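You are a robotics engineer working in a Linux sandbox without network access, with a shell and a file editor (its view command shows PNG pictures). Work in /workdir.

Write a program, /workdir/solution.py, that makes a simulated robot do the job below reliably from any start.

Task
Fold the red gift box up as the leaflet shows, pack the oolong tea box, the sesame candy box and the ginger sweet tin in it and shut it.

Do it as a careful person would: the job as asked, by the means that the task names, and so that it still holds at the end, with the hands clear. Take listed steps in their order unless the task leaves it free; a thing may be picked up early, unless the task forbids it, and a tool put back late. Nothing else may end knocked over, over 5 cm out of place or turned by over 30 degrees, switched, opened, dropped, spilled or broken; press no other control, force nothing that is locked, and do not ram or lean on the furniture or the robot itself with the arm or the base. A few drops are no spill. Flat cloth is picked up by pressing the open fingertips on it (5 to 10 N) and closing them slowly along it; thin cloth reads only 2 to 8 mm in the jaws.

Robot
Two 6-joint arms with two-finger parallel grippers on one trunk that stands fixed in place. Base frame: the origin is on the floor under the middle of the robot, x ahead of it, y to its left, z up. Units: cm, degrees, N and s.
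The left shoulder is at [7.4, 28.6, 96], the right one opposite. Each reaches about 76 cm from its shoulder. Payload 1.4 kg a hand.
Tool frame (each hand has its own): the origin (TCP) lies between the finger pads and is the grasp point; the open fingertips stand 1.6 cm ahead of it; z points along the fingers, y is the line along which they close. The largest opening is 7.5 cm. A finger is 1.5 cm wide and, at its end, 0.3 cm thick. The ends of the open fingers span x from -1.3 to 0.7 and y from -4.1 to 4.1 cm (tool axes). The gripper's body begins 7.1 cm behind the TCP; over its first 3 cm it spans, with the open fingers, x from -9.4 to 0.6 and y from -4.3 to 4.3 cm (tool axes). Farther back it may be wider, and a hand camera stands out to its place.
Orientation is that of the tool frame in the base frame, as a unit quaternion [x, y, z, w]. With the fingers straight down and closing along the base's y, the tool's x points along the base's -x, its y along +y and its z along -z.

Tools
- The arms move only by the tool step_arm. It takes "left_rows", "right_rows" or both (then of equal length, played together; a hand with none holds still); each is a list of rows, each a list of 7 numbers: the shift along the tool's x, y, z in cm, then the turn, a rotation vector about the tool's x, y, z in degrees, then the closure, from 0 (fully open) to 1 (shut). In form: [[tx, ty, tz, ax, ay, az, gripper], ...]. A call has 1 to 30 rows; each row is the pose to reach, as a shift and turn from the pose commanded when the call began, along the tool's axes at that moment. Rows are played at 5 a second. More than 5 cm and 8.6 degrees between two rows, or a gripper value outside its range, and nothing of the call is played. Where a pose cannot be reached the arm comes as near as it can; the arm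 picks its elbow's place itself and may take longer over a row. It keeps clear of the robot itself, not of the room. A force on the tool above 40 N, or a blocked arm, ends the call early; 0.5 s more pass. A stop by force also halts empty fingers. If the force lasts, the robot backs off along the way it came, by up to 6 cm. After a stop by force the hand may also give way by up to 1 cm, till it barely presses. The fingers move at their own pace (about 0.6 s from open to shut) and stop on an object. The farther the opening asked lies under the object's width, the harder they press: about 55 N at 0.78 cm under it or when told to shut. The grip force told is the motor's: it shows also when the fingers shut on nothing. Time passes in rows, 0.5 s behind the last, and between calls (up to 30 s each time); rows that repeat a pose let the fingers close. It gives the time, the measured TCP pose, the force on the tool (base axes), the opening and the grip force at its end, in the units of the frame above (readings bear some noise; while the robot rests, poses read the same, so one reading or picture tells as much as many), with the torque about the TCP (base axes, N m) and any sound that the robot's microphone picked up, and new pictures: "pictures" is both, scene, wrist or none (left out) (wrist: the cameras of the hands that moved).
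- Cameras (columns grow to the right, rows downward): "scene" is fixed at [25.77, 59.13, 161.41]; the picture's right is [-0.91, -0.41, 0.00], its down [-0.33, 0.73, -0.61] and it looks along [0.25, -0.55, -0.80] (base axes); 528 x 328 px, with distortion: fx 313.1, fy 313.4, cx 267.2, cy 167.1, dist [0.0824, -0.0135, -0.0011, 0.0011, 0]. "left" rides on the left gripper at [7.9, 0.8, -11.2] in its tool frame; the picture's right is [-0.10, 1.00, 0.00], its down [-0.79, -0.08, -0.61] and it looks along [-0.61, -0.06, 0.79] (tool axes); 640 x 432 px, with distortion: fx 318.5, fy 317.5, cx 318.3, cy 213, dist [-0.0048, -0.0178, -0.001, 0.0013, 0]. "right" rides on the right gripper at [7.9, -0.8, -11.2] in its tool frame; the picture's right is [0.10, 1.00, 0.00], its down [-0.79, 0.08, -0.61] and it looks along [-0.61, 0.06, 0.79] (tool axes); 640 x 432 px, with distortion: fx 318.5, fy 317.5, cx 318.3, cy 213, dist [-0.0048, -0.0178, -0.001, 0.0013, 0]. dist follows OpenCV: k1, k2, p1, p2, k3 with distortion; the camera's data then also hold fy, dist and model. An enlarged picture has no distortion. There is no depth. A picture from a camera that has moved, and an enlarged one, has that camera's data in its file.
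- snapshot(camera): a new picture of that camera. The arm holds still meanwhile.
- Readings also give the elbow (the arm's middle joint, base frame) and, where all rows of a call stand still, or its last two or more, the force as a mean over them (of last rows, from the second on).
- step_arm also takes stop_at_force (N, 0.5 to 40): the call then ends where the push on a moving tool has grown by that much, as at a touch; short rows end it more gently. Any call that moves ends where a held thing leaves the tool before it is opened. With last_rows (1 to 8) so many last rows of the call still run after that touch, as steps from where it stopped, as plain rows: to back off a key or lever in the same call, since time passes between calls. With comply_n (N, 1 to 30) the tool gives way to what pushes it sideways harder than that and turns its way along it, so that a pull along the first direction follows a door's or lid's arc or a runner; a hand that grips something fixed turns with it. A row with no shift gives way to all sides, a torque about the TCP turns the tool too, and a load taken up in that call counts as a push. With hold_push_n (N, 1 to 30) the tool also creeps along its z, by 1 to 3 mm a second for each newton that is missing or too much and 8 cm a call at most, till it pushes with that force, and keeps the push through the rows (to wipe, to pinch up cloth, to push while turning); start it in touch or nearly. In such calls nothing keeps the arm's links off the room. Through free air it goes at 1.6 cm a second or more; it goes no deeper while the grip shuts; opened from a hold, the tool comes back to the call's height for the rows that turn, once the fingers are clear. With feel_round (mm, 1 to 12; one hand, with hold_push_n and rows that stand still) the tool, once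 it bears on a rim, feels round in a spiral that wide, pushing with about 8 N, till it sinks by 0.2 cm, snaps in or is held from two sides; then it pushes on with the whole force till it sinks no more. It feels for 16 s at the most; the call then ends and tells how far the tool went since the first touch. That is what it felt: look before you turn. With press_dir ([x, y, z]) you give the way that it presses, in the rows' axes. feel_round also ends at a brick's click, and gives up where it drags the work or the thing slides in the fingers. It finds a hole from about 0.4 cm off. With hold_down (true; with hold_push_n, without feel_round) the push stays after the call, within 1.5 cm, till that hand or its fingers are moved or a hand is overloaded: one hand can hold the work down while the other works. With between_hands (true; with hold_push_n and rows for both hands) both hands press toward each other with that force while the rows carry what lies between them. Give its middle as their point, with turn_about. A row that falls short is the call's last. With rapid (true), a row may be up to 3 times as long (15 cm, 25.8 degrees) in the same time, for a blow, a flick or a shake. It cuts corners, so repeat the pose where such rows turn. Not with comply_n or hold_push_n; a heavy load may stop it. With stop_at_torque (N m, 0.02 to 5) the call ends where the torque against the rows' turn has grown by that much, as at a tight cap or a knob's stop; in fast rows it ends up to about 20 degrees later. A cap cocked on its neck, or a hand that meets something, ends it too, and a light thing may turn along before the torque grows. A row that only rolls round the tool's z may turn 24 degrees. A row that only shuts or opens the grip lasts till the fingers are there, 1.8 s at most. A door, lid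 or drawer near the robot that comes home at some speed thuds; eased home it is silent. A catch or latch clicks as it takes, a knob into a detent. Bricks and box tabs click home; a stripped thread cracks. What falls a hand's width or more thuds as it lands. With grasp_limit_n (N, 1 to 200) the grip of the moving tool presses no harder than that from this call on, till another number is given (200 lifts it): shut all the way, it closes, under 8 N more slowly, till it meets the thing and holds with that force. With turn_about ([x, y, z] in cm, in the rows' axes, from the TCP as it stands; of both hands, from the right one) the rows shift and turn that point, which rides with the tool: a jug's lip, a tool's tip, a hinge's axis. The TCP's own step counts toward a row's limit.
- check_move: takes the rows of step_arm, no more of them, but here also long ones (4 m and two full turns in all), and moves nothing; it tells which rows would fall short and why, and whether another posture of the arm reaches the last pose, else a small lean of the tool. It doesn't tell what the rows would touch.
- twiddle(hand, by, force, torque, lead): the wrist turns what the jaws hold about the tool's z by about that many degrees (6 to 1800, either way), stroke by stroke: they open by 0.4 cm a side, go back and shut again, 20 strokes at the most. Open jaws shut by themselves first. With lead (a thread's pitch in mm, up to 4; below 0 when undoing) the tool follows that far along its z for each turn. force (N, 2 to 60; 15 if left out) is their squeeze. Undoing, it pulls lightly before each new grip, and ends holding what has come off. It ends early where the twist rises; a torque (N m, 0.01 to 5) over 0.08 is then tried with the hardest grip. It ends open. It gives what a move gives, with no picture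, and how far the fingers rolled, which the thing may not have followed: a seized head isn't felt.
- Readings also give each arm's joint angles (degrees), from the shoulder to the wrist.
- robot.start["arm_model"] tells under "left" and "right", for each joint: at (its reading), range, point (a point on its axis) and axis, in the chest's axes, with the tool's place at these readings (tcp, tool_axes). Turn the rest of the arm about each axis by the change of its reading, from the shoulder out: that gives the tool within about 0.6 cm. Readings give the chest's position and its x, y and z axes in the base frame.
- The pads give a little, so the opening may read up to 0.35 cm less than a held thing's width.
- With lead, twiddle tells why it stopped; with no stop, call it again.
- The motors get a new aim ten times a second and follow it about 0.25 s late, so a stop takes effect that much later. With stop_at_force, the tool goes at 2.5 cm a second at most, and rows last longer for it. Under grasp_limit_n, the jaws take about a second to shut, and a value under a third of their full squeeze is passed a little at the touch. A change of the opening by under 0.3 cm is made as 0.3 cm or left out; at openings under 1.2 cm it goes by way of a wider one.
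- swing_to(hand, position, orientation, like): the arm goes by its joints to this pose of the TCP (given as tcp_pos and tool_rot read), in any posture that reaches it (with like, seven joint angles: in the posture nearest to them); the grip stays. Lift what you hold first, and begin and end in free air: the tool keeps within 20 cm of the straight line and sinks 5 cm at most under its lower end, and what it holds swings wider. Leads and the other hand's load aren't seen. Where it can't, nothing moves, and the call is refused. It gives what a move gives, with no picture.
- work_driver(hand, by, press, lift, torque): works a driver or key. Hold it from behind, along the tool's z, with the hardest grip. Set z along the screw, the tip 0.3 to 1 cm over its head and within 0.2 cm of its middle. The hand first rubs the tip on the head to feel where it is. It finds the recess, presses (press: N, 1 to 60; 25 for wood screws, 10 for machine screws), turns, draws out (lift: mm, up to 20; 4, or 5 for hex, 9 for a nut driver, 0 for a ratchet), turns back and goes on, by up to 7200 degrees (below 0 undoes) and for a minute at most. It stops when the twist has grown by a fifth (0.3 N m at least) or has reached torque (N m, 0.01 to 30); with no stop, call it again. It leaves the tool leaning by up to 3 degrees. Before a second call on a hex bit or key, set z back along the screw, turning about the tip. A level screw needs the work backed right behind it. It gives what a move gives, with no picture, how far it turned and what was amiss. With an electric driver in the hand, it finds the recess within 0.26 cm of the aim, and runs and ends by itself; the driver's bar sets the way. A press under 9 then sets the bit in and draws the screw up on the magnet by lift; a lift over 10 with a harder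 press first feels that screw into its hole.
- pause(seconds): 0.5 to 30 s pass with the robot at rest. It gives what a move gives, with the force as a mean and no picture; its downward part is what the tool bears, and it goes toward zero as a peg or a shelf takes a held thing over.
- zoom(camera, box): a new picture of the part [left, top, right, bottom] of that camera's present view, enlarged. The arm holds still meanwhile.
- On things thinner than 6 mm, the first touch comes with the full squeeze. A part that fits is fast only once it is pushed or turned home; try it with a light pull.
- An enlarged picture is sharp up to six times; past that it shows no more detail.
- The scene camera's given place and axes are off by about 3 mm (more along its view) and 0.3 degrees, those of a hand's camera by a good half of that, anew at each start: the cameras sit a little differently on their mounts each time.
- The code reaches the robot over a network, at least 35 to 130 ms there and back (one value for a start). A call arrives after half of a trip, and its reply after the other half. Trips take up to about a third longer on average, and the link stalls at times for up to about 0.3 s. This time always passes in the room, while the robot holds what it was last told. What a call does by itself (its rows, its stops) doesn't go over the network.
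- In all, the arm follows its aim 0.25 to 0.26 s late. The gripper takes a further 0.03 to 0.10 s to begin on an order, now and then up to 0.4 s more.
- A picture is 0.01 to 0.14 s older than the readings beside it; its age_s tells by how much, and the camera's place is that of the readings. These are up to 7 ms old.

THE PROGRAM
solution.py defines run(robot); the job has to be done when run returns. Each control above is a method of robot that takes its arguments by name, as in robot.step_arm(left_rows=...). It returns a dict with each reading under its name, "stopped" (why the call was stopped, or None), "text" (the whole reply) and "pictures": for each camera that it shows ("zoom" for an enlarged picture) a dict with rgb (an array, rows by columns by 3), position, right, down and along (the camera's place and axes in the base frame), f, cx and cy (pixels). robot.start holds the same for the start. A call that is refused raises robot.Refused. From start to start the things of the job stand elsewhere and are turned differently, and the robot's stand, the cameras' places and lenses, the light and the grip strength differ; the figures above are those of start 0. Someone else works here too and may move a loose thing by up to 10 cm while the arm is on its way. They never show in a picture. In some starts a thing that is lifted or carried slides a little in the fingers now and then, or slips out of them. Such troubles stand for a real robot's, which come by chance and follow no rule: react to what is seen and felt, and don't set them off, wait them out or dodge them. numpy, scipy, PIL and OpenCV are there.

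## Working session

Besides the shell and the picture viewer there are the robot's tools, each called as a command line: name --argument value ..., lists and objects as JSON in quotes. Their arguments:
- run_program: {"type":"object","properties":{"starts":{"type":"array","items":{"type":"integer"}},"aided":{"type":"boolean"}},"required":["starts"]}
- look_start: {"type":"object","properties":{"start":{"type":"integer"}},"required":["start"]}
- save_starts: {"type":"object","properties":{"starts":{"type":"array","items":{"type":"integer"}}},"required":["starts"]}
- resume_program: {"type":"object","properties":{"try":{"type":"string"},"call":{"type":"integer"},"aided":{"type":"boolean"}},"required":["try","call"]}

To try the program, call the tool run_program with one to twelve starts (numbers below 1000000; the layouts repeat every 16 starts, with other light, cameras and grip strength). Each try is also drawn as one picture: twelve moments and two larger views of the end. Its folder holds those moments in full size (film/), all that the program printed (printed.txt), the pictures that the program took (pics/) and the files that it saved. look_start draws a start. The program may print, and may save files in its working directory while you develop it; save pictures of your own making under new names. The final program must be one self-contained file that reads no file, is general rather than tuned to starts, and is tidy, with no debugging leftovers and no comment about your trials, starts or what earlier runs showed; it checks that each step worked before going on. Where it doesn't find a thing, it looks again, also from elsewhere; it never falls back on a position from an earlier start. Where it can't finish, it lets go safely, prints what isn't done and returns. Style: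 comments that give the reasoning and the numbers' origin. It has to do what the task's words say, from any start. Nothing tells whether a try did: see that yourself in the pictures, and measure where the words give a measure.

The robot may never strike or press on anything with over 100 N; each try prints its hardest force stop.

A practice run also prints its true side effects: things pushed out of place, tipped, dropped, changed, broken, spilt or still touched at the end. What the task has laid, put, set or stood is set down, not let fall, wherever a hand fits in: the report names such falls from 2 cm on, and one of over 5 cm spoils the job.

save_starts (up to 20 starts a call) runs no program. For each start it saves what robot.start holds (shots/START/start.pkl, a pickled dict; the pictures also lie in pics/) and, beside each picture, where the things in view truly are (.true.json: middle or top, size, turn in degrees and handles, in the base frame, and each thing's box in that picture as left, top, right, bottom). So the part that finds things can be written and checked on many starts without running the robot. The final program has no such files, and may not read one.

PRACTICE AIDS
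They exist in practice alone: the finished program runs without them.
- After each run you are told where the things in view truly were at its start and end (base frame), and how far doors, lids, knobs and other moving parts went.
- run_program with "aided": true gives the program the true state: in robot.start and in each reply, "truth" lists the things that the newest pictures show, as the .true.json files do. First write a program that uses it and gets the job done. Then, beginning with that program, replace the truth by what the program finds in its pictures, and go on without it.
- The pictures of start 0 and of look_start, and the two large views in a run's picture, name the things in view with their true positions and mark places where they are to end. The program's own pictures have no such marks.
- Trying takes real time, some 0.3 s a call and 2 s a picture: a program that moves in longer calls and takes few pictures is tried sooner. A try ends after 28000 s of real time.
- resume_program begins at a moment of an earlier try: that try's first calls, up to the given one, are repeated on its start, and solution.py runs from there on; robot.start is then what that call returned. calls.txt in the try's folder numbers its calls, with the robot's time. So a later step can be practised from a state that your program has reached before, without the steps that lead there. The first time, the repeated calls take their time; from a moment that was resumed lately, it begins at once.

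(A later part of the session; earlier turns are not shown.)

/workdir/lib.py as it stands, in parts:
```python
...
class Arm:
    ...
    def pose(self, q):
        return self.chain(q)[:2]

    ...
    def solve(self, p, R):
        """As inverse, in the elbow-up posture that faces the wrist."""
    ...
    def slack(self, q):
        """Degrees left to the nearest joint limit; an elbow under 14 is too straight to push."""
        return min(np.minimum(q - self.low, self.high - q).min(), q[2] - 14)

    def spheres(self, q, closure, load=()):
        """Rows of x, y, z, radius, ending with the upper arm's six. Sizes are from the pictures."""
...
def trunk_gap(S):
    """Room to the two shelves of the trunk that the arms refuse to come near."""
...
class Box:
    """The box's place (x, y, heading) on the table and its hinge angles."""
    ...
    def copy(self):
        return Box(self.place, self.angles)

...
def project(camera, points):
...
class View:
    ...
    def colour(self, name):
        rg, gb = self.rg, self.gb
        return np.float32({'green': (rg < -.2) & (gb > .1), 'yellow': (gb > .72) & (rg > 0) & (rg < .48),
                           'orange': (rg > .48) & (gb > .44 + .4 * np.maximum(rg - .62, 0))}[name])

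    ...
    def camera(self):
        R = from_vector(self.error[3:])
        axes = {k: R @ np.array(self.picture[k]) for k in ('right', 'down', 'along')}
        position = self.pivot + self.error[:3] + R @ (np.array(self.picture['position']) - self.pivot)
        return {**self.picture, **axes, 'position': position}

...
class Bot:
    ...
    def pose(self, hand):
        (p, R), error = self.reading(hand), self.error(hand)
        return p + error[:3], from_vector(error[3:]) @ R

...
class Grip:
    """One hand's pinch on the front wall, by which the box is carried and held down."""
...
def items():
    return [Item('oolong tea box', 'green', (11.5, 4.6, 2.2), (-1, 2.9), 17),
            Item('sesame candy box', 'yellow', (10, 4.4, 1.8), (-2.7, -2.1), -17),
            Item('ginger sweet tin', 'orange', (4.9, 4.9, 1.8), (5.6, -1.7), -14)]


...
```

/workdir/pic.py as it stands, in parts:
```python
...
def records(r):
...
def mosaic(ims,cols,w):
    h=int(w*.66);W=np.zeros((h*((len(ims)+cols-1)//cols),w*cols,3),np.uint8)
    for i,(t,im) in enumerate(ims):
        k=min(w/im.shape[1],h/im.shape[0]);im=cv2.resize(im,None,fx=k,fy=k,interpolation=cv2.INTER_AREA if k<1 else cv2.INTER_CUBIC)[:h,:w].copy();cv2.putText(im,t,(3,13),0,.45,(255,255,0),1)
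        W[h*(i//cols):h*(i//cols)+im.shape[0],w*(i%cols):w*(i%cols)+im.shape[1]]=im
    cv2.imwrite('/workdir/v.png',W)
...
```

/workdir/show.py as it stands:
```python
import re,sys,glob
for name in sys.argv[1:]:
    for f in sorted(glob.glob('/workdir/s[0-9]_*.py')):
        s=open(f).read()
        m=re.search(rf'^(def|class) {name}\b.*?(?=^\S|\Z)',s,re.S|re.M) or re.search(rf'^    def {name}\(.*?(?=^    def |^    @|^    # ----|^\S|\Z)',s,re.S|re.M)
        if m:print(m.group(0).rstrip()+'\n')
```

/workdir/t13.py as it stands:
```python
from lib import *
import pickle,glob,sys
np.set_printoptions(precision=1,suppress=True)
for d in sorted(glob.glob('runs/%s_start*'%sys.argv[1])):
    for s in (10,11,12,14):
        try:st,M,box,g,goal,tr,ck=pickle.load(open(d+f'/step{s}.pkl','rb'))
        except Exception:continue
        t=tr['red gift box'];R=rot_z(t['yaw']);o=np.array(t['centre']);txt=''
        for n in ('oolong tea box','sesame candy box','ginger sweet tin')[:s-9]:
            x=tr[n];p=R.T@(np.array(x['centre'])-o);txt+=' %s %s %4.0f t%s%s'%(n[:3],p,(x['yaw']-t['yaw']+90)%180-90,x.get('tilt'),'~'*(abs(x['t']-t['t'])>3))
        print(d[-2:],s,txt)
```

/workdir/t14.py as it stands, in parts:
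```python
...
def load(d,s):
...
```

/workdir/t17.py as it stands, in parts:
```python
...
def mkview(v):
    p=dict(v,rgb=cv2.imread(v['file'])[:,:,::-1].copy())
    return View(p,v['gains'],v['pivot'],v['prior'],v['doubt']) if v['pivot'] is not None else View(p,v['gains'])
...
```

```bash
cd /workdir && for f in runs/08[67]_start*/log.txt; do n=$(grep -c "go close_lid" $f); [ $n -gt 0 ] && { echo -n "${f:5:11} "; grep "go close_lid" $f | sed 's/  */ /g; s/\[ /[/g; s/\. / /g' | grep "goal \[-\?0 -7.1 6.[34567]\]" | head -2 | sed 's/.*l tip//; s/w 7.*//' | tr '\n' '|'; echo; }; done | cut -c1-220;  grep "go close_lid" runs/086_start81/log.txt | tail -7 | cut -c1-150; python3 t13.py 087 | head -60
```

```text
086_start76  [-0.3 -7.2 6.3] goal [-0 -7.1 6.7] F [-0.8 -0.6 3.5] | [-0.4 -7.2 6.3] goal [0 -7.1 6.4] F [-3 -4.2 13 ] |
086_start78  [-0.3 -7.3 6.3] goal [0 -7.1 6.7] F [0.5 -0.5 2.7] | [-0.3 -7.4 6.2] goal [-0 -7.1 6.4] F [-2.1 -3.4 11.7] |
086_start79  [-0.2 -7.1 6.4] goal [-0 -7.1 6.7] F [-0.1 -0.7 2.1] | [-0.3 -7.4 6.2] goal [0 -7.1 6.4] F [-2 -0.3 10.6] |
086_start80  [-0.3 -7.2 6.4] goal [-0 -7.1 6.7] F [-2.1 -4.5 8.8] | [-0.4 -7.2 6.3] goal [-0 -7.1 6.4] F [-3.2 -7.1 17.7] |
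086_start81  [-0.1 -6.4 7.7] goal [0 -7.1 6.7] F [-2.1 -6.7 15 ] | [-0 -6.6 7.5] goal [0 -7.1 6.4] F [-3.4 -6.6 21 ] |
086_start85  [-0.3 -7 6.5] goal [-0 -7.1 6.7] F [-2.7 -3.3 7.4] | [-0.2 -7 6.4] goal [0 -7.1 6.4] F [-2.9 -4.5 14.7] |
086_start87  [-0.3 -7.3 6 ] goal [0 -7.1 6.7] F [-0.6 -2.6 3.6] | [-0.2 -7.4 5.9] goal [0 -7.1 6.4] F [-1.7 -2.6 9.5] |
087_start88  [-0.2 -6.9 6.1] goal [-0 -7.1 6.7] F [-1.8 -0.4 3.2] | [-0.2 -7 6.1] goal [-0 -7.1 6.4] F [-1.6 -4.5 9.9] |
087_start91  [-0.2 -7.5 6.2] goal [-0 -7.1 6.7] F [0.2 -1.7 3.7] | [-0.2 -7.5 6.2] goal [-0 -7.1 6.4] F [-1.2 -2.2 10.8] |
087_start92  [-0.3 -7.2 6.4] goal [0 -7.1 6.7] F [-0.6 -2.1 3.7] | [-0.2 -7.3 6.3] goal [-0 -7.1 6.4] F [-3.2 -4.4 12.3] |
087_start93  [-0 -7.2 6.5] goal [0 -7.1 6.7] F [-2.4 -4.5 7.4] | [-0.1 -7.2 6.4] goal [0 -7.1 6.4] F [-0.7 -4.5 15.1] |
087_start94  [-0.3 -7 6.3] goal [-0 -7.1 6.7] F [-0.8 -0.5 3.3] | [-0.3 -7.2 6.3] goal [0 -7.1 6.4] F [-1.8 -2.5 13.8] |
087_start95  [-0.3 -7.4 6.3] goal [-0 -7.1 6.7] F [-1.8 -1.1 3.8] | [-0.4 -7.3 6.2] goal [-0 -7.1 6.4] F [-1.8 -1.8 13.4] |
087_start96  [-0.3 -6.9 6.2] goal [0 -7.1 6.7] F [-1.2 -4.3 6.5] | [-0.3 -6.9 6.1] goal [0 -7.1 6.4] F [-2.8 -5.8 14.8] |
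087_start97  [-0.2 -7.1 6.4] goal [-0 -7.1 6.7] F [-1.6 -3.8 7.3] | [-0.1 -7.2 6.3] goal [0 -7.1 6.4] F [-2 -3.2 14 ] |
087_start98  [0.1 -7 6.4] goal [-0 -7.1 6.7] F [1 -1.4 1 ] | [0 -7.2 6.2] goal [0 -7.1 6.4] F [1.7 -3 8.5] |
1179 1649.3     go close_lid:2192 l tip [-0.2 -5.7  8.8] goal [ 0.  -6.2  9.1] F [-0.8 -0.7  2. ] w 7.50 g 1
1183 1650.5     go close_lid:2194 l tip [-0.1 -6.   8.3] goal [ 0.  -6.5  8.6] F [-0.3 -0.8  2.3] w 7.50 g 0
1184 1651.5     go close_lid:2194 l tip [-0.2 -6.6  7.6] goal [-0.  -6.8  8. ] F [ 0.7 -1.1  2.7] w 7.50 g 1
1188 1652.6     go close_lid:2194 l tip [-0.1 -6.6  7.6] goal [-0.  -7.   7.3] F [-2.  -3.7  9.2] w 7.49 g 0
1189 1653.4     go close_lid:2194 l tip [-0.1 -6.4  7.7] goal [ 0.  -7.1  6.7] F [-2.1 -6.7 15. ] w 7.49 g 0
1193 1655.0     go close_lid:2194 l tip [-0.  -6.6  7.5] goal [ 0.  -7.1  6.4] F [-3.4 -6.6 21. ] w 7.49 g 0
1198 1689.4     go close_lid:2197 l tip [ 0.  -6.9 14.4] goal [ 0.  -6.8 14.9] F [-0.5 -0.1 -1.4] w 7.49 g 0
88 10  ool [-0.9  3.2  1.3]    0 t0
88 11  ool [-0.8  3.6  1.3]    0 t0 ses [-2.1 -2.9  1.1]    1 t0
88 12  ool [-0.9  3.8  1.3]    2 t0 ses [-2.2 -3.   1.1]    1 t0 gin [ 5.4 -2.5  1.1]   44 t0
88 14  ool [-0.9  3.8  1.3]    1 t0 ses [-2.2 -2.9  1.1]    1 t0 gin [ 5.2 -2.4  1.1]   44 t0
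89 10  ool [-1.   3.3  1.3]    0 t0
89 11  ool [-1.   3.5  1.3]    1 t0 ses [-1.8 -2.8  1.1]    1 t0
91 10  ool [-1.   3.   1.3]   -1 t0
91 11  ool [-1.2  3.3  1.3]   -1 t0 ses [-2.1 -3.   1.1]   -1 t0
91 12  ool [-1.4  3.6  1.3]    3 t0 ses [-2.8 -3.2  1.1]    0 t0 gin [ 4.8 -2.5  1.1]   86 t0
91 14  ool [-1.1  3.7  1.2]    2 t0 ses [-2.8 -3.2  1. ]    0 t0 gin [ 4.7 -2.4  1. ]   86 t0~
92 10  ool [-0.6  3.1  1.3]    0 t0
92 11  ool [-0.8  3.5  1.3]   -1 t0 ses [-1.6 -2.5  1.1]    0 t0
92 12  ool [-0.7  3.6  1.3]    0 t0 ses [-1.7 -2.6  1.1]    0 t0 gin [ 4.6 -1.4  2.3]  -80 t32
92 14  ool [-0.7  3.7  1.3]    0 t0 ses [-1.8 -2.6  1.1]    1 t0 gin [ 4.7 -1.4  2.2]  -79 t29
93 10  ool [-0.8  3.3  1.3]    0 t0
93 11  ool [-0.9  3.7  1.3]    0 t0 ses [-2.6 -2.5  1.1]    1 t0
93 12  ool [-0.9  3.8  1.3]    1 t0 ses [-2.5 -2.5  1.1]    1 t0 gin [ 5.6 -2.2  1.1]   23 t0
93 14  ool [-0.9  3.8  1.3]    2 t0 ses [-2.5 -2.6  1.1]    2 t0~ gin [ 5.5 -2.2  1.1]   24 t0~
94 10  ool [-1.   3.4  1.3]   -1 t0
94 11  ool [-1.1  3.8  1.3]   -1 t0 ses [-2.4 -2.7  1.1]    1 t0
94 12  ool [-1.1  3.9  1.3]    0 t0 ses [-2.4 -2.7  1.1]    0 t0 gin [ 5.4 -2.3  1.1]  -78 t0
94 14  ool [-1.1  3.9  1.2]    0 t0 ses [-2.4 -2.7  1. ]    0 t0 gin [ 5.4 -2.2  1. ]  -78 t0
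95 10  ool [-1.2  2.9  1.3]    1 t0
95 11  ool [-1.3  3.9  1.3]    0 t0 ses [-2.2 -2.8  1.1]   -1 t0
95 12  ool [-1.3  4.   1.3]    0 t0 ses [-2.4 -2.8  1.1]   -1 t0 gin [ 5.7 -2.1  1.1]   89 t0
95 14  ool [-1.4  3.9  1.3]    0 t0 ses [-2.3 -2.8  1.1]    0 t0 gin [ 5.7 -2.   1.1]  -90 t0
96 10  ool [-0.7  3.2  1.3]    0 t0
96 11  ool [-0.8  3.5  1.3]    0 t0 ses [-2.2 -2.6  1.1]    2 t0
96 12  ool [-0.7  3.5  1.3]    4 t0 ses [-2.2 -2.8  1.1]    2 t0 gin [ 5.3 -2.5  1.1]  -82 t0
96 14  ool [-0.8  3.5  1.3]    4 t0 ses [-2.2 -2.5  1.1]    1 t0~ gin [ 5.2 -2.5  1.1]  -82 t0
97 10  ool [-1.   3.4  1.3]   -1 t0
97 11  ool [-1.   3.8  1.3]   -1 t0 ses [-2.3 -2.7  1.1]    1 t0
97 12  ool [-1.   3.8  1.3]   -1 t0 ses [-2.3 -2.7  1.1]    1 t0 gin [15.7 17.5  1.2]  -47 t0
97 14  ool [-1.   3.8  1.2]   -1 t0 ses [-2.3 -2.6  1. ]    1 t0~ gin [21.9  5.6  1.1]  -78 t0
98 10  ool [-1.6  3.5  1.3]    0 t0
98 11  ool [-1.7  3.6  1.3]    0 t0 ses [-1.8 -2.8  1.1]    2 t0
98 12  ool [-1.7  3.7  1.3]    2 t0 ses [-2.2 -3.   1.1]    2 t0 gin [ 4.6 -2.1  2.1]   75 t26
98 14  ool [-1.7  3.7  1.3]    2 t0 ses [-2.2 -3.   1.1]    2 t0 gin [ 4.8 -2.2  2.1]   75 t25
```

```bash
cd /workdir && awk '$1>=246 && $1<=265' runs/087_start99/log.txt | sed 's/  */ /g; s/\[ /[/g; s/\. / /g' | cut -c1-200; awk '$1>=186 && $1<=209' runs/087_start99/log.txt | sed 's/  */ /g; s/\[ /[/g; s/\. / /g' | cut -c1-200; python3 pic.py 3 520 087_start99 191 195 231; grep -h "see overfold_back\|see push_back" runs/08[67]*/log.txt | grep -o "back=[0-9]*([~0-9]*)" | tr '\n' ' '
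```

```text
 246 456.1 see fold_back:1702 [45.2 13.4 10.8] err [0.1 0.1 0.4] front=73(74) back=84(84) lid=-8(-9) Lbackear=-14(-12) Rbackear=-13(~-12) hits [336, 42, 103]
 247 461.1 go bring_back:1708 l tip [-8.5 26.6 20.1] goal [-8.5 26.7 20.1] F [0.1 0.8 -0.6] w 0.00 g 29
 249 471.4 go __init__:1327 r tip [2.7 -11.6 9.2] goal [3 -10.8 9.4] F [-5.1 -1.6 -0.6] w 4.44 g 0
 251 471.4 see __init__:1327 [45.2 13.4 10.8] err [0.1 0.1 0.5] front=74(74) hits [276, 175]
 252 474.6 go __init__:1329 r tip [0.6 -10.7 2.4] goal [4.8 -7.3 3.4] F [5.8 1.4 0.1] w 4.44 g 0
 253 476.9 go __init__:1330 r tip [0.1 -10.7 1.5] goal [4.8 -7.3 3.4] F [5.8 2 -1.1] w 0.00 g 25
 254 478.8 go release:1381 r tip [-0.5 -10.9 0.3] goal [4.8 -6.6 3.5] F [5.5 2 -0.4] w 0.00 g 26
 255 480.8 go release:1381 r tip [-1 -10.8 0.2] goal [4.8 -6.5 3.5] F [-1 -0.4 0.7] w 0.00 g 25
 256 483.1 go release:1383 r tip [0.2 -10.2 2 ] goal [4.8 -6.5 3.5] F [-3 -1.7 -0.2] w 0.00 g 25
 257 485.2 go release:1384 r tip [0.3 -10.2 2.4] goal [4.8 -6.5 3.5] F [1.7 1.1 0.2] w 4.48 g 0
 258 487.1 go release:1385 r tip [1.8 -9.6 8.3] goal [4.8 -7 10.7] F [-4.3 -2.3 -1.4] w 4.48 g 0
 259 493.6 go let_go:1392 r tip [-21.1 -40 20.4] goal [-20.6 -40.5 20.2] F [2 -0.1 1.1] w 4.48 g 0
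 262 493.6 see hold:1410 [45.4 14 12.2] err [0.1 0.1 -0.2] front=80(~80) hits [402, 121]
 263 500.7 go __init__:1327 r tip [2.1 -11 8.7] goal [2.5 -9.9 9.5] F [-6.2 -1 -1.1] w 4.48 g 0
 265 500.7 see __init__:1327 [45.5 14 12.2] err [0.2 0.1 -0.1] front=80(80) hits [262, 148]
 186 330.9 go push_back_wall:1643 l tip [-5.3 4.1 5.1] goal [-5 4.7 4.9] F [1.1 3.8 -0.6] w 0.00 g 30
 187 331.7 go push_back_wall:1643 l tip [-5.3 3.5 4.7] goal [-5 3.9 4.7] F [1.5 3 1.8] w 0.00 g 29
 188 332.5 go push_back_wall:1643 l tip [-5.2 2.8 4.1] goal [-5 3.1 4.3] F [0.6 2.1 2.7] w 0.00 g 29
 189 333.3 go push_back_wall:1643 l tip [-5.2 2.8 3.6] goal [-5 2.4 3.7] F [-0.3 0.9 5.2] w 0.00 g 29
 191 333.3 see push_back_wall:1646 [45.1 17.8 -1.3] err [0 0 0.3] back=148(134) lid=-1(-0) hits [153, 48]
 192 335.6 go overfold_back:1655 l tip [-5.2 2.8 3.1] goal [-5 2.1 3.5] F [1.1 8.1 14.3] w 0.00 g 29
 195 337.2 see overfold_back:1658 [45.1 17.7 -1.3] err [-0 -0.1 0.3] back=167(144) lid=-16(-0) Lbackear=-25(-15) Rbackear=-26(-15) hits [147, 48]
 196 338.8 go overfold_back:1664 l tip [-5.2 2.9 2.9] goal [-5 2.1 3.5] F [0.8 7.1 10 ] w 0.00 g 29
 198 365.6 go bend_lid_back:1673 l tip [-5.2 3.1 2.6] goal [-5.2 2.8 2.8] F [-2.1 1.3 12.6] w 0.00 g 29
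 199 367.6 go bend_lid_back:1676 r tip [-5.2 -9.6 1.1] goal [-5 -9.5 1.5] F [0.3 0.1 -2.7] w 0.00 g 41
 200 368.8 go bend_lid_back:1676 r tip [-5 -10.4 4.9] goal [-5 -10.5 5 ] F [2.9 2.1 -2 ] w 0.00 g 41
 201 370.0 go bend_lid_back:1676 r tip [-5.2 -8.9 8 ] goal [-5 -8.5 8.5] F [0 -0.6 -1.5] w 0.00 g 41
 202 371.4 go bend_lid_back:1676 r tip [-4.9 -4.8 11.1] goal [-5 -4.5 11 ] F [-2.7 -3.2 -1 ] w 0.00 g 41
 204 382.0 go bend_lid_back:1679 r tip [-5.1 -15.8 6.7] goal [-5 -16 7.] F [-1.3 -0.3 -0.4] w 0.00 g 41
 205 384.9 go ease_off:1489 l tip [-5 8.2 5.3] goal [-5 8.2 5.2] F [0.7 1 -0.6] w 0.00 g 29
 206 386.5 go fold_back:1701 l tip [-5 14.4 10.2] goal [-5 14.7 10.1] F [-1.3 -0.9 -0.7] w 0.00 g 29
 209 386.5 see fold_back:1702 [45 15.9 3.8] err [0.1 0 0.4] front=72(73) back=83(84) lid=-7(-8) Lbackear=-13(-11) Rbackear=-12(-11) hits [368, 49, 105]
back=151(136) back=158(144) back=139(140) back=145(146) back=147(149) back=149(150) back=152(154) back=133(134) back=141(143) back=145(146) back=146(148) back=149(150) back=134(134) back=140(142) back=143(145) back=144(148) back=146(149) back=152(152) back=136(135) back=144(143) back=147(146) back=149(148) back=134(135) back=140(143) back=145(147) back=147(150) back=149(153) back=136(135) back=142(144) back=145(147) back=147(149) back=149(151) back=124(43) back=128(43) back=129(34) back=113(34) back=89(83) back=109(91) back=108(96) back=135(136) back=142(144) back=145(147) back=148(149) back=134(136) back=141(144) back=144(147) back=145(149) back=149(151) back=172(18) back=170(18) back=130(130) back=141(142) back=143(144) back=145(146) back=147(149) back=149(150) back=136(136) back=145(144) back=148(147) back=133(131) back=143(144) back=147(147) back=149(149) back=139(135) back=146(144) back=149(148) back=135(135) back=141(143)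 back=144(146) back=146(149) back=149(152) back=127(136) back=137(144) back=138(147) back=139(149) back=140(152) back=156(159) back=136(136) back=144(144) back=148(147) back=134(134) back=142(145) back=146(149) back=149(152) back=131(130) back=140(143) back=145(146) back=148(148) back=136(134) back=143(143) back=146(146) back=148(148) back=143(136) back=143(144) back=146(147) back=147(149) back=149(151) back=138(136) back=145(144) back=146(146) back=148(149) back=148(134) back=167(144) back=137(137) back=163(146) 
```

View /workdir/v.png

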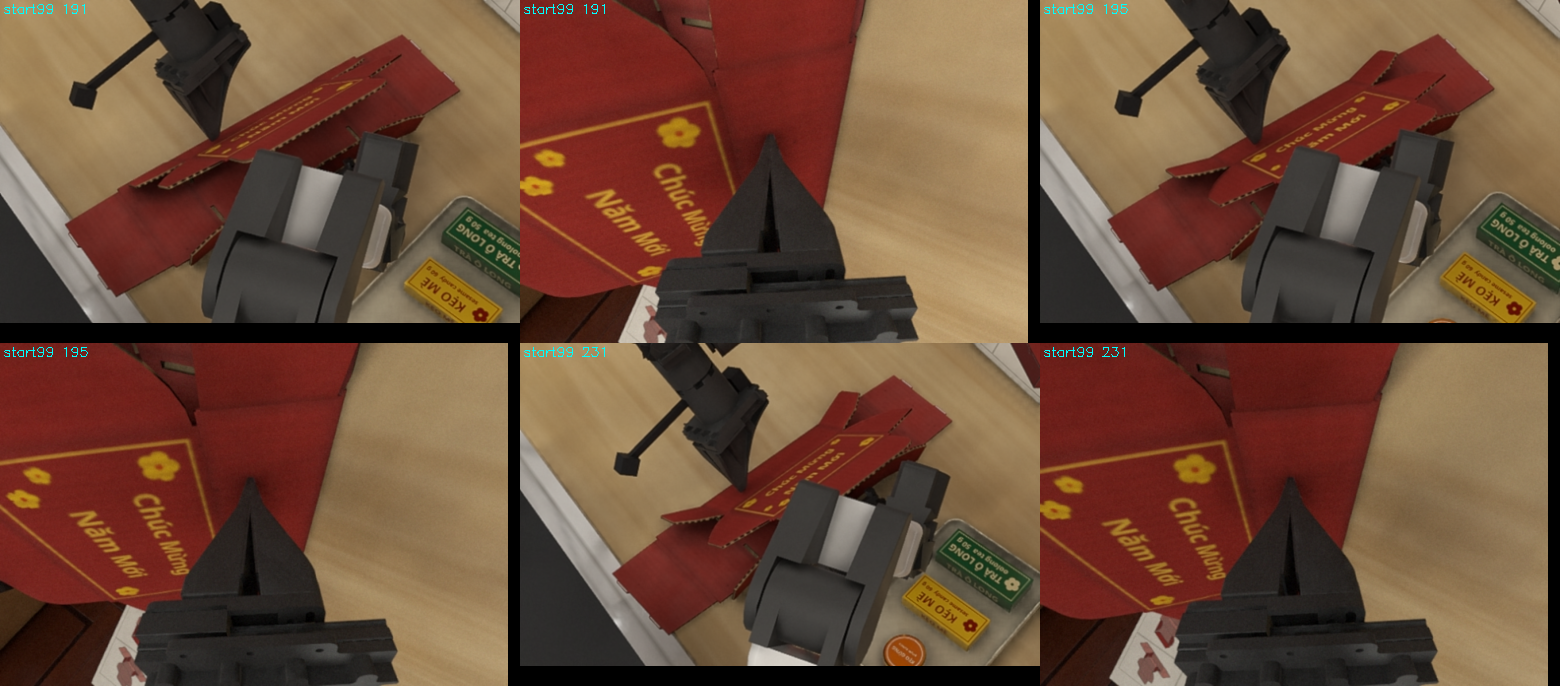

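```bash
cd /workdir && cat > t19.py <<'E'
from t14 import *
b=load('runs/087_start99',2)
print(b.home,b.tray)
def gap(h,place,wide=False):
    arm=b.arm[h];out=[]
    for g in (Grip.pose(Box(place),h,wide,80),Grip.pose(Box(place),h,wide,80,12,.4)):
        q,miss=arm.solve(g.p,g.R);S=arm.spheres(q,1);out.append((arm.slack(q)/3-2*miss,trunk_gap(S)+1.5))
    return np.min(out,0)
for x in (38,42,46,50):
  for y in (8,14,20):
    print(x,y,*['| %d: L%s R%s'%(yaw,gap('left',(x,y,yaw)).round().astype(int),gap('right',(x,y,yaw)).round().astype(int)) for yaw in (-30,-15,0,15,30)])
E
python3 t19.py; grep -h "see fold_back" runs/08[67]*/log.txt | awk '{print $5,$6,$7,$8}' | tr '\n' ' '; grep -h "place lay_out\|place wall_place" runs/087*/log.txt | awk '{print $5,$6,$7,$8}' | tr '\n' ' '; python3 show.py way_to end_ears
```

```text
[45. 17. -6.] [ 49. -11. 100.]
38 8 | -30: L[13  1] R[ 0 10] | -15: L[17  2] R[-13  12] | 0: L[16  2] R[-23  14] | 15: L[10  2] R[-35  17] | 30: L[4 2] R[-46  15]
38 14 | -30: L[9 1] R[ 3 10] | -15: L[12  2] R[-8 12] | 0: L[17  2] R[-23  14] | 15: L[14  2] R[-31  13] | 30: L[9 2] R[-41  14]
38 20 | -30: L[5 1] R[ 4 10] | -15: L[9 2] R[-10  12] | 0: L[13  2] R[-18  12] | 15: L[17  2] R[-27  13] | 30: L[12  2] R[-38  12]
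42 8 | -30: L[15  2] R[-2 14] | -15: L[19  2] R[-15  16] | 0: L[16  2] R[-26  16] | 15: L[10  2] R[-38  15] | 30: L[3 4] R[-46  18]
42 14 | -30: L[11  2] R[ 1 13] | -15: L[14  2] R[-11  16] | 0: L[19  2] R[-23  16] | 15: L[14  2] R[-32  17] | 30: L[8 4] R[-43  16]
42 20 | -30: L[8 2] R[-1 13] | -15: L[11  2] R[-11  14] | 0: L[15  2] R[-23  14] | 15: L[17  2] R[-30  14] | 30: L[12  4] R[-42  14]
46 8 | -30: L[17  2] R[-4 17] | -15: L[21  2] R[-17  16] | 0: L[16  2] R[-28  19] | 15: L[10  4] R[-38  20] | 30: L[-1  8] R[-48  20]
46 14 | -30: L[13  2] R[-2 17] | -15: L[17  2] R[-15  18] | 0: L[19  2] R[-27  17] | 15: L[14  4] R[-34  18] | 30: L[7 8] R[-45  18]
46 20 | -30: L[10  2] R[-7 15] | -15: L[13  2] R[-16  14] | 0: L[17  2] R[-27  15] | 15: L[17  4] R[-38  16] | 30: L[12  8] R[-50  15]
50 8 | -30: L[19  4] R[-8 18] | -15: L[21  4] R[-19  21] | 0: L[16  5] R[-29  20] | 15: L[8 8] R[-39  20] | 30: L[ 0 12] R[-50  20]
50 14 | -30: L[16  4] R[-7 19] | -15: L[19  4] R[-17  18] | 0: L[19  5] R[-30  17] | 15: L[13  8] R[-42  17] | 30: L[ 6 12] R[-53  16]
50 20 | -30: L[13  4] R[-13  15] | -15: L[16  4] R[-22  14] | 0: L[20  5] R[-33  14] | 15: L[17  8] R[-44  14] | 30: L[10 12] R[-54  14]
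[44.9 13.8 3.9] err [44.7 12.7 7.1] err [43.9 16.9 3.8] err [43.4 13.1 4.8] err [42.8 16.5 1.5] err [45.1 10.9 6.3] err [41.5 19.7 5.6] err [46.8 -5.3 30.9] err [49.6 -2. 27.2] err [ 51.5 -12.4 39.9] [ 51.9 -13. 42.1] [45.1 15. 6.4] err [43.7 12. 4.7] err [36.9 16.3 -0.6] err [43.5 13.7 3.7] err [43.4 17.8 -2.9] err [43.4 16.9 3.4] err [43.9 12.1 3.9] err [44.4 14.8 4.1] err [43.9 12.3 4.5] err [46.4 17.1 4.7] err [43.9 13.6 2. ] [43.6 14.5 7.7] err [45.2 11.6 7.4] err [41.7 20. -0.7] err [44.6 13.6 4.8] err [45. 15.9 3.8] err [45.2 13.4 10.8] err [45. 17. -6.]  [45. 17. 0.]  [45. 13. 0.]  [45. 13. 0.]  [45. 13. 0.]  [46. 17. 0.]  [45. 13. 0.]  [43. 16. 0.]  [45. 13. 0.]  [43. 19. -3.]  [45. 13. 0.]  [45. 17. -6.]  def way_to(b, goal, holder_gap=lambda place: 9):
    """Places by which the box gets to the goal; to turn it may have to draw away from the tray."""
    start = b.box.place

    def gap(place):
        return min(b.clearance(Box(place, b.box.angles)), holder_gap(place))

    def tightest(way):
        legs = zip([start] + way, way)
        return min(gap(p) for a, c in legs for p in np.linspace(a, c, int(np.abs((c - a) / (3, 3, 8)).max()) + 2))

    enough = min(2.5, gap(start), gap(goal)) - .3
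    ways = [[goal]]
    for dy in (0, 3, 6, 9, 12):
        for x in (start[0], goal[0], goal[0] + 2, goal[0] - 4):
            y = max(start[1], goal[1]) + dy
            ways.append([vec(x, y, start[2]), vec(x, y, goal[2]), goal])
    gaps = []
    for way in ways:
        gaps.append(tightest(way))
        if gaps[-1] >= enough:
            break
    return ways[np.argmax(gaps)]

def end_ears(b, hand):
    """While the first ears are folded the front wall leans outward, to give the hand room."""
    usual, angle = (RIGHT_PLACE, 81) if hand == 'right' else (LEFT_PLACE, 90.5)
    place = b.best_place(usual, side_keys(b, hand))
    if b.grip:
        hold(b, b.grip.hand, place)
    hold(b, OTHER[hand], place, angle)
    fold_ears(b, hand)
```

```bash
cd /workdir && for s in 88 89 90 91 92 93 94 95 96 97 98; do echo "== $s"; grep "  ! \|REFUSED\|DEVBUG" runs/087_start$s/log.txt | grep -v "'\]  [a-z]* joints allow\|stops so far" | sed 's/  */ /g' | awk '{k=$4; if(!(k in c))print; c[k]++}' | cut -c1-190; done; for s in 88 89 90 91 92 93 94 95 96 97 98; do echo $s $(grep "=== STEP" runs/087_start$s/log.txt | awk '{if(NR>1)printf "%s:%d ", s, $1-p; p=$1; s=$5}'); done
```

```text
== 88
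 397 606.6 ! close_hem:2058 ['r'] stopped in row 3 (right hand): the held thing left the tool; the commanded pose is now the measured one stopped in row 3 (right hand): the held thing left t
 406 627.2 ! click_side:2082 ['r'] heard: click, click
== 89
 84 103.2 ! lift_front:1458 ['r'] stopped in row 3 (right hand): the arm was blocked; the commanded pose is now the measured one stopped in row 3 (right hand): the arm was blocked; the comma
 514 781.3 ! click_side:2082 ['r'] heard: click, click
 683 1035.1 ! close_hem:2065 ['l'] heard: click, click
== 90
 405 637.9 ! close_hem:2058 ['r'] stopped in row 3 (right hand): the held thing left the tool; the commanded pose is now the measured one stopped in row 3 (right hand): the held thing left t
 427 692.2 ! close_hem:2065 ['r'] heard: click, click
 626 1020.4 ! click_side:2082 ['l'] stopped in row 7 (left hand): the force on the tool passed its limit at 40 N (the readings are from after the stop); the commanded pose is now the measure
 737 1238.2 ! pick:2433 ['r'] right hand out of reach, approached as far as the arm can: row 2 (row 2: the arm would meet the robot's body; short by 0.5 cm and 1.0 degrees)
 739 1239.2 ! pick:2441 ['r'] right hand out of reach, approached as far as the arm can: row 1 (row 1: the arm would meet the robot's body; short by 1.2 cm and 2.0 degrees)
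 742 1241.7 ! pick:2446 ['r'] right hand out of reach, approached as far as the arm can: row 1 (row 1: the arm would meet the robot's body; short by 2.4 cm and 2.0 degrees)
 805 1289.5 ! hands_off:2586 ['r'] right hand out of reach, approached as far as the arm can: row 6 (row 6: the arm would meet the robot's body; short by 1.6 cm and 0.0 degrees)
== 91
 460 733.3 ! close_hem:2058 ['r'] stopped in row 2 (right hand): the held thing left the tool; the commanded pose is now the measured one stopped in row 2 (right hand): the held thing left t
 470 758.6 ! click_side:2082 ['r'] heard: click, click
 638 1027.2 ! close_hem:2065 ['l'] heard: click, click
 716 1204.2 ! pick:2427 ['r'] stopped in row 14 (right hand): the arm was blocked; the commanded pose is now the measured one the right forearm leant on something, up to 11 N | stopped in ro
== 92
 499 729.1 ! close_hem:2058 ['r'] stopped in row 3 (right hand): the held thing left the tool; the commanded pose is now the measured one stopped in row 3 (right hand): the held thing left t
 519 778.0 ! close_hem:2065 ['r'] heard: click, click
 690 1029.9 ! click_side:2082 ['l'] heard: click, click
== 93
 376 623.2 ! click_side:2082 ['r'] heard: click, click
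 562 912.4 ! twist_tuck:2167 ['l'] left hand out of reach, approached as far as the arm can: row 1 (row 1: the arm can't take that pose from this posture; short by 0.0 cm and 3.0 degrees)
 864 1397.0 ! close_lid:2215 ['l'] stopped in row 1 (left hand): the held thing left the tool; the commanded pose is now the measured one stopped in row 1 (left hand): the held thing left th
== 94
 190 204.2 ! lift_front:1458 ['r'] stopped in row 3 (right hand): the arm was blocked; the commanded pose is now the measured one stopped in row 3 (right hand): the arm was blocked; the comm
 591 849.6 ! click_side:2082 ['r'] heard: click, click
== 95
 367 609.0 ! close_hem:2058 ['r'] stopped in row 2 (right hand): the held thing left the tool; the commanded pose is now the measured one stopped in row 2 (right hand): the held thing left t
 376 629.5 ! click_side:2082 ['r'] heard: click, click
 848 1394.6 ! close_lid:2219 ['l'] stopped in row 1 (left hand): the held thing left the tool; the commanded pose is now the measured one stopped in row 1 (left hand): the held thing left th
== 96
 396 674.9 ! click_side:2082 ['r'] heard: click, click
 559 916.2 ! close_hem:2065 ['l'] heard: click, click
== 97
 533 739.7 ! close_hem:2058 ['r'] stopped in row 4 (right hand): the held thing left the tool; the commanded pose is now the measured one stopped in row 4 (right hand): the held thing left t
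 546 768.8 ! click_side:2082 ['r'] heard: click, click
 808 1188.6 ! pick:2427 ['r'] the right forearm leant on something, up to 10 N
 878 1296.5 ! pick:2451 ['r'] stopped in row 5 (right hand): the held thing left the tool; the commanded pose is now the measured one stopped in row 5 (right hand): the held thing left the t
== 98
 423 642.6 ! click_side:2082 ['r'] heard: click, click
1009 1514.2 ! close_lid:2215 ['l'] stopped in row 1 (left hand): the held thing left the tool; the commanded pose is now the measured one stopped in row 1 (left hand): the held thing left th
1017 1520.3 ! close_lid:2219 ['l'] stopped in row 1 (left hand): the held thing left the tool; the commanded pose is now the measured one stopped in row 1 (left hand): the held thing left th
88 0:75 1:55 2:104 3:84 4:93 5:85 6:75 7:36 8:16 9:34 10:33 11:52 12:15 13:49 14:45
89 0:66 1:97 2:120 3:139 4:99 5:98 6:72 7:47 8:16 9:34 10:34
90 0:79 1:58 2:103 3:85 4:110 5:91 6:154 7:35 8:16
91 0:115 1:69 2:111 3:86 4:94 5:87 6:84 7:49 8:16 9:45 10:35 11:36 12:15 13:47 14:107
92 0:103 1:87 2:116 3:113 4:108 5:93 6:75 7:49 8:15 9:33 10:36 11:37 12:15 13:101 14:51
93 0:42 1:58 2:104 3:85 4:92 5:85 6:75 7:48 8:16 9:34 10:36 11:39 12:15 13:55 14:49
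94 0:172 1:70 2:109 3:120 4:125 5:104 6:133 7:36 8:16 9:32 10:31 11:31 12:15 13:42 14:48
95 0:37 1:55 2:107 3:89 4:93 5:88 6:73 7:36 8:17 9:30 10:35 11:34 12:15 13:50 14:52
96 0:26 1:57 2:107 3:86 4:125 5:85 6:81 7:36 8:17 9:35 10:35 11:34 12:15 13:44 14:49
97 0:201 1:54 2:112 3:89 4:95 5:95 6:103 7:38 8:16 9:32 10:31 11:22 12:15 13:49 14:52
98 0:62 1:73 2:112 3:88 4:93 5:105 6:107 7:49 8:16 9:33 10:35 11:31 12:15 13:44 14:117
```

```bash
cd /workdir && cat > t20.py <<'E'
import glob,sys
from t17 import *
ims=[]
for d in sorted(glob.glob('runs/087_start*')):
    R=[x for x in records(d[5:]) if x['kind']=='item' and 'ginger' in x['name']]
    for x in R[:1]+R[-1:]:
        v=mkview(x['views'][0]);t=x['truth'];it=items()[2]
        u=project(v.camera(),np.array([t['centre']]))[0].astype(int);x0,y0=np.clip(u-(75,50),0,(490,332))
        im=v.picture['rgb'][y0:y0+100,x0:x0+150,::-1].copy();m=np.dstack([v.colour('yellow')*0+((v.rg>.26)&(v.gb<.3)&(v.rg<.62)),v.colour('yellow'),v.colour('orange')])[y0:y0+100,x0:x0+150]*255
        ims+=[(d[-2:],im),('',np.uint8(m))]
mosaic(ims,8,190)
E
python3 t20.py
```

```text
(no output)
```

View /workdir/v.png

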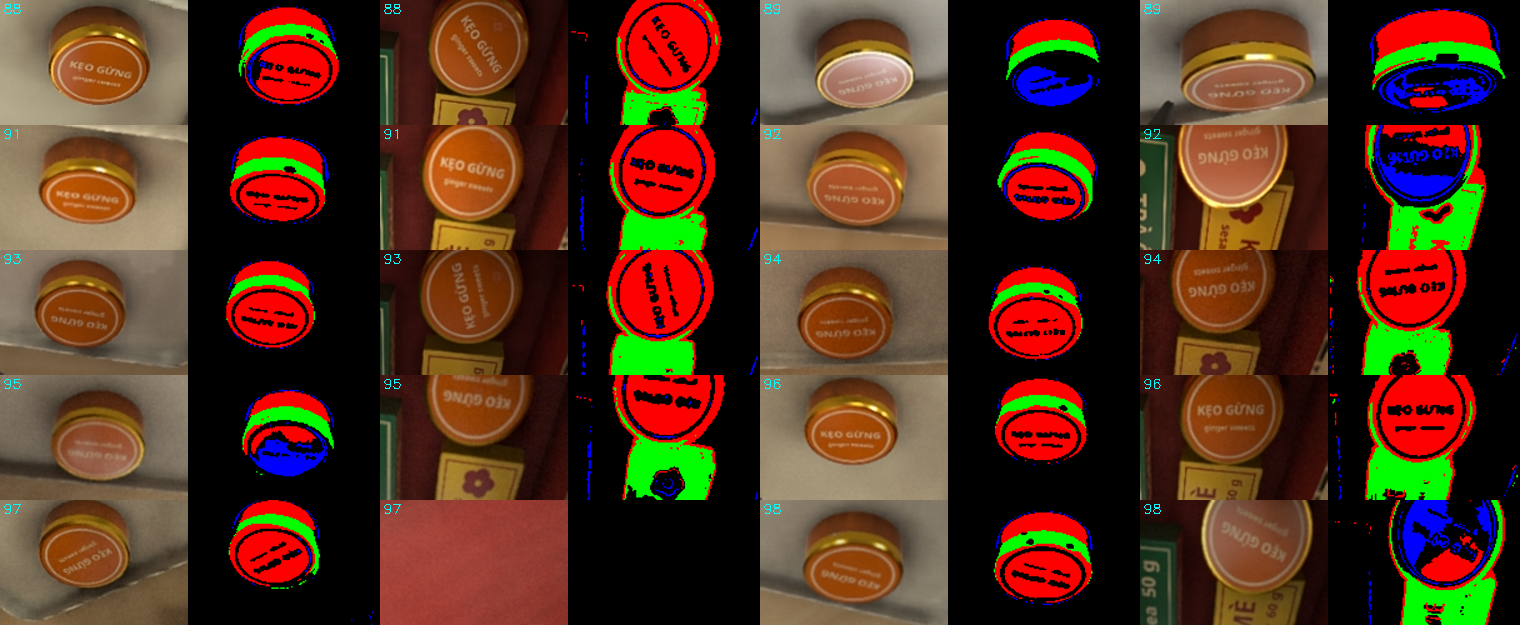

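```bash
cd /workdir && cat > t21.py <<'E'
import glob,sys
from t17 import *
T=[];C=[];W=[]
for d in sorted(glob.glob('runs/087_start*')):
    R=[x for x in records(d[5:]) if x['kind']=='item' and 'ginger' in x['name']]
    for x in R[:2]+R[-1:]:
        v=mkview(x['views'][0]);it=items()[2];it.place=x['prior'].copy();t=x['truth']
        u=project(v.camera(),np.array([t['centre']])+(0,0,.9))[0].astype(int)
        m=cv2.circle(np.zeros(v.rg.shape,np.uint8),tuple(map(int,u)),16,1,-1)>0
        far=cv2.circle(np.zeros(v.rg.shape,np.uint8),tuple(map(int,u)),85,1,-1)==0
        mid=(v.rg>.28)&(v.rg<.75)&(v.colour('orange')==0)&(v.colour('yellow')==0)
        o=cv2.morphologyEx(np.uint8(mid),cv2.MORPH_OPEN,np.ones((5,5)))>0
        if (m&mid).sum()>300:print(d[-2:],x['n'],'tin rg',np.percentile(v.rg[m&mid],(10,50,90)).round(2),'gb',np.percentile(v.gb[m&mid],(10,50,90)).round(2))
        if (o&far).sum()>3000:print('         ',d[-2:],'other',(o&far).sum(),'rg',np.percentile(v.rg[o&far],(2,50,90)).round(2),'gb',np.percentile(v.gb[o&far],(10,50,98)).round(2))
E
python3 t21.py;  awk '$1>=700 && $1<=722' runs/087_start91/log.txt | sed 's/  */ /g; s/\[ /[/g; s/\. / /g' | cut -c1-170; grep -n "force stop\|42" runs/087_start94/printed.txt | head; grep -n "limit" runs/087_start94/log.txt | cut -c1-250 | head -3; grep -v '"stopped": null' runs/087_start94/calls.txt | grep -i "force" | head -3 | cut -c1-200
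```

```text
          88 other 23991 rg [0.29 0.53 0.62] gb [0.04 0.22 0.39]
          88 other 17918 rg [0.29 0.56 0.64] gb [0.04 0.25 0.41]
          88 other 13962 rg [0.29 0.51 0.67] gb [0.08 0.18 0.44]
89 831 tin rg [0.29 0.33 0.4 ] gb [0.13 0.16 0.2 ]
          89 other 4858 rg [0.29 0.43 0.64] gb [-0.01  0.11  0.36]
89 833 tin rg [0.34 0.5  0.55] gb [0.29 0.36 0.42]
89 923 tin rg [0.34 0.49 0.54] gb [0.28 0.35 0.4 ]
          89 other 3009 rg [0.29 0.55 0.67] gb [0.01 0.16 0.36]
          91 other 70174 rg [0.32 0.43 0.69] gb [0.16 0.48 0.58]
          91 other 56087 rg [0.31 0.43 0.67] gb [0.13 0.48 0.57]
          91 other 14850 rg [0.29 0.5  0.64] gb [0.14 0.23 0.44]
          92 other 25264 rg [0.31 0.59 0.71] gb [0.07 0.29 0.46]
          92 other 19408 rg [0.31 0.6  0.71] gb [0.08 0.3  0.46]
92 880 tin rg [0.41 0.48 0.54] gb [0.22 0.29 0.35]
          92 other 11748 rg [0.29 0.43 0.68] gb [0.05 0.17 0.29]
          93 other 45428 rg [0.32 0.43 0.54] gb [0.2  0.53 0.61]
          93 other 30578 rg [0.3  0.44 0.47] gb [0.2  0.55 0.62]
          93 other 15727 rg [0.3  0.47 0.64] gb [0.12 0.2  0.47]
          94 other 33584 rg [0.29 0.42 0.48] gb [0.17 0.53 0.69]
          94 other 19086 rg [0.3  0.42 0.47] gb [0.09 0.55 0.69]
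          94 other 12260 rg [0.3  0.52 0.62] gb [0.14 0.24 0.44]
95 669 tin rg [0.32 0.4  0.5 ] gb [0.19 0.23 0.36]
          95 other 6582 rg [0.31 0.53 0.64] gb [0.06 0.2  0.37]
95 671 tin rg [0.32 0.43 0.5 ] gb [0.22 0.25 0.31]
          95 other 4571 rg [0.3  0.56 0.66] gb [0.   0.25 0.4 ]
          95 other 12173 rg [0.31 0.55 0.65] gb [0.13 0.23 0.41]
          96 other 21951 rg [0.29 0.44 0.61] gb [0.09 0.27 0.48]
          96 other 12317 rg [0.29 0.42 0.61] gb [0.08 0.23 0.43]
          96 other 15824 rg [0.3  0.45 0.63] gb [0.16 0.26 0.44]
          97 other 9737 rg [0.29 0.46 0.64] gb [0.05 0.22 0.43]
          97 other 6168 rg [0.29 0.38 0.65] gb [0.05 0.08 0.43]
          97 other 14732 rg [0.29 0.49 0.63] gb [0.14 0.23 0.53]
          98 other 51318 rg [0.29 0.41 0.64] gb [0.1  0.36 0.55]
          98 other 40481 rg [0.29 0.41 0.64] gb [0.1  0.36 0.54]
98 819 tin rg [0.33 0.41 0.48] gb [0.21 0.25 0.33]
          98 other 15245 rg [0.3  0.53 0.64] gb [0.14 0.22 0.41]
 700 1155.1 go release:1381 r tip [3.5 -6.3 3.6] goal [3.1 -6.3 3.9] F [4.2 -0.1 4.6] w 0.23 g 56
 701 1156.2 go release:1383 r tip [3.4 -6.4 3.7] goal [3.1 -6.3 3.9] F [-0.7 0.3 0.7] w 0.23 g 56
 702 1157.6 go release:1384 r tip [3.3 -6.3 3.7] goal [3.1 -6.3 3.9] F [0.8 -0.3 0.9] w 4.45 g 0
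 703 1159.3 go release:1385 r tip [3.5 -6.7 10.4] goal [3.1 -6.8 11 ] F [3.1 1.3 -0.4] w 4.45 g 0
 705 1168.2 go let_go:1392 r tip [39.8 15.2 20.5] goal [39.6 15.2 20.1] F [-1 1.5 1.1] w 4.45 g 0
 708 1184.2 go look_in:2494 r tip [2.5 -1 12.5] goal [1.9 -1.3 11.9] F [6.3 -1.5 0 ] w 7.45 g 0
 710 1184.2 see look_in:2494 [39.7 12 -121.6] err [0 -0.1 -0.5] hits [55, 41]
 711 1184.2 === STEP 9 pack oolong tea box real 1946
 716 1204.2 ! pick:2427 ['r'] stopped in row 14 (right hand): the arm was blocked; the commanded pose is now the measured one the right forearm leant on something, up to 
 716 1204.2 go pick:2427 r tip [43.1 48.3 22.3] goal [25.1 42.2 8.3] F [0.5 0.5 0.4] w 6.55 g 0
 717 1205.1 go pack:2528 r tip [43.3 48.3 22.8] goal [43.4 48.2 22.7] F [0.6 -4.8 -0.6] w 6.55 g 0
 718 1206.8 go pack:2528 r tip [43.3 48.3 22.3] goal [43.4 48.2 22.7] F [-0.2 1.9 0.1] w 7.45 g 0
 719 1208.8 go pack:2528 r tip [47 47.2 29.6] goal [47.3 46.9 29.7] F [0.7 4.4 2.1] w 7.45 g 0
 720 1214.0 go pick:2427 r tip [26.3 42.1 8.6] goal [25.1 42.2 8.3] F [1.8 -4.9 -0.1] w 6.55 g 0
 721 1214.0 item shift:2422 oolong True [63 -32 75.2 90 ] moved [-1 -3 0.8 0 ] ([63.7, -29.4, 75.5], 87.0, 0)
 722 1215.6 go pick:2433 r tip [26.3 42.9 5.1] goal [26 43.5 4.9] F [0.6 -4.3 0.7] w 6.55 g 0
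647: 799 1174.3   ! click_side:2082 ['l'] stopped in row 6 (left hand): the force on the tool passed its limit at 42 N (the readings are from after the stop); the commanded pose is now the measured one stopped in row 6 (left hand): the force on the t
```

```bash
cd /workdir && ls runs/087_start97 | head -30; sed -n '806,810p' runs/087_start97/calls.txt | cut -c1-300; awk '$1>=800 && $1<=812' runs/087_start97/log.txt | sed 's/  */ /g; s/\[ /[/g; s/\. / /g' | cut -c1-170; grep -h "leant" runs/08[4-7]*/log.txt | sed 's/  */ /g' | cut -c1-60,120-230 | head -20; python3 - <<'E'
import cv2,numpy as np
a=[cv2.resize(cv2.imread(f'/workdir/runs/087_start{s}/pics/000_scene.png'),None,fx=1.4,fy=1.4) for s in (91,97)]
cv2.imwrite('/workdir/v.png',np.hstack(a))
E
```

```text
calls.txt
film
film.png
hash.pkl
log.txt
pics
printed.txt
rec.pkl
solution.py
step0.pkl
step1.pkl
step10.pkl
step11.pkl
step12.pkl
step13.pkl
step14.pkl
step15.pkl
step2.pkl
step3.pkl
step4.pkl
step5.pkl
step6.pkl
step7.pkl
step8.pkl
step9.pkl
806 1177.4 s step_arm
807 1184.0 s step_arm
808 1188.6 s step_arm
809 1188.6 s snapshot
810 1189.9 s step_arm
 800 1167.9 go look_in:2494 r tip [2.3 -1 12.6] goal [1.7 -2 12.2] F [7.5 -0.6 -0.7] w 7.45 g 0
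 802 1167.9 see look_in:2494 [39.9 12 -122 ] err [0.1 0.1 -0.1] Lwalltop=90(81) Rwalltop=90(86) hits [131, 50]
 803 1167.9 === STEP 9 pack oolong tea box real 1933
 808 1188.6 ! pick:2427 ['r'] the right forearm leant on something, up to 10 N
 808 1188.6 go pick:2427 r tip [28.6 25.4 8.8] goal [27.4 24.5 8.9] F [-1.5 2.6 -0.2] w 6.66 g 0
 809 1188.6 item shift:2422 oolong True [50.5 -25.2 74.2 11.3] moved [0.5 -0.2 -0.2 -0.7] ([50.2, -23.9, 75.5], 11.0, 0)
 810 1189.9 go pick:2433 r tip [26.7 27.6 4.2] goal [26.5 27.8 3.9] F [1.5 -1.7 0.7] w 6.66 g 0
 811 1189.9 item shift:2422 oolong True [50.5 -25.1 74.2 11.3] moved [0 0.1 0 0 ] ([50.2, -23.9, 75.5], 11.0, 0)
 812 1190.8 go pick:2441 r tip [26.4 27.8 3.6] goal [26.3 27.9 3.5] F [0.4 -0 0 ] w 6.66 g 0
 317 525.0 ! stroke:1708 ['r'] the left forearm leant on som
 321 533.3 ! stroke:1692 ['r'] the left forearm leant on som
 361 547.4 ! set_backstop:1633 ['r'] stopped in row 3 (rightmeasured one the right forearm leant on something, up to 18 N | stopped in row 3 (right hand): the arm was bloc
 716 1204.2 ! pick:2427 ['r'] stopped in row 14 (right hand)ed one the right forearm leant on something, up to 11 N | stopped in row 14 (right hand): the arm was blocked; 
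 808 1188.6 ! pick:2427 ['r'] the right forearm leant on som
```

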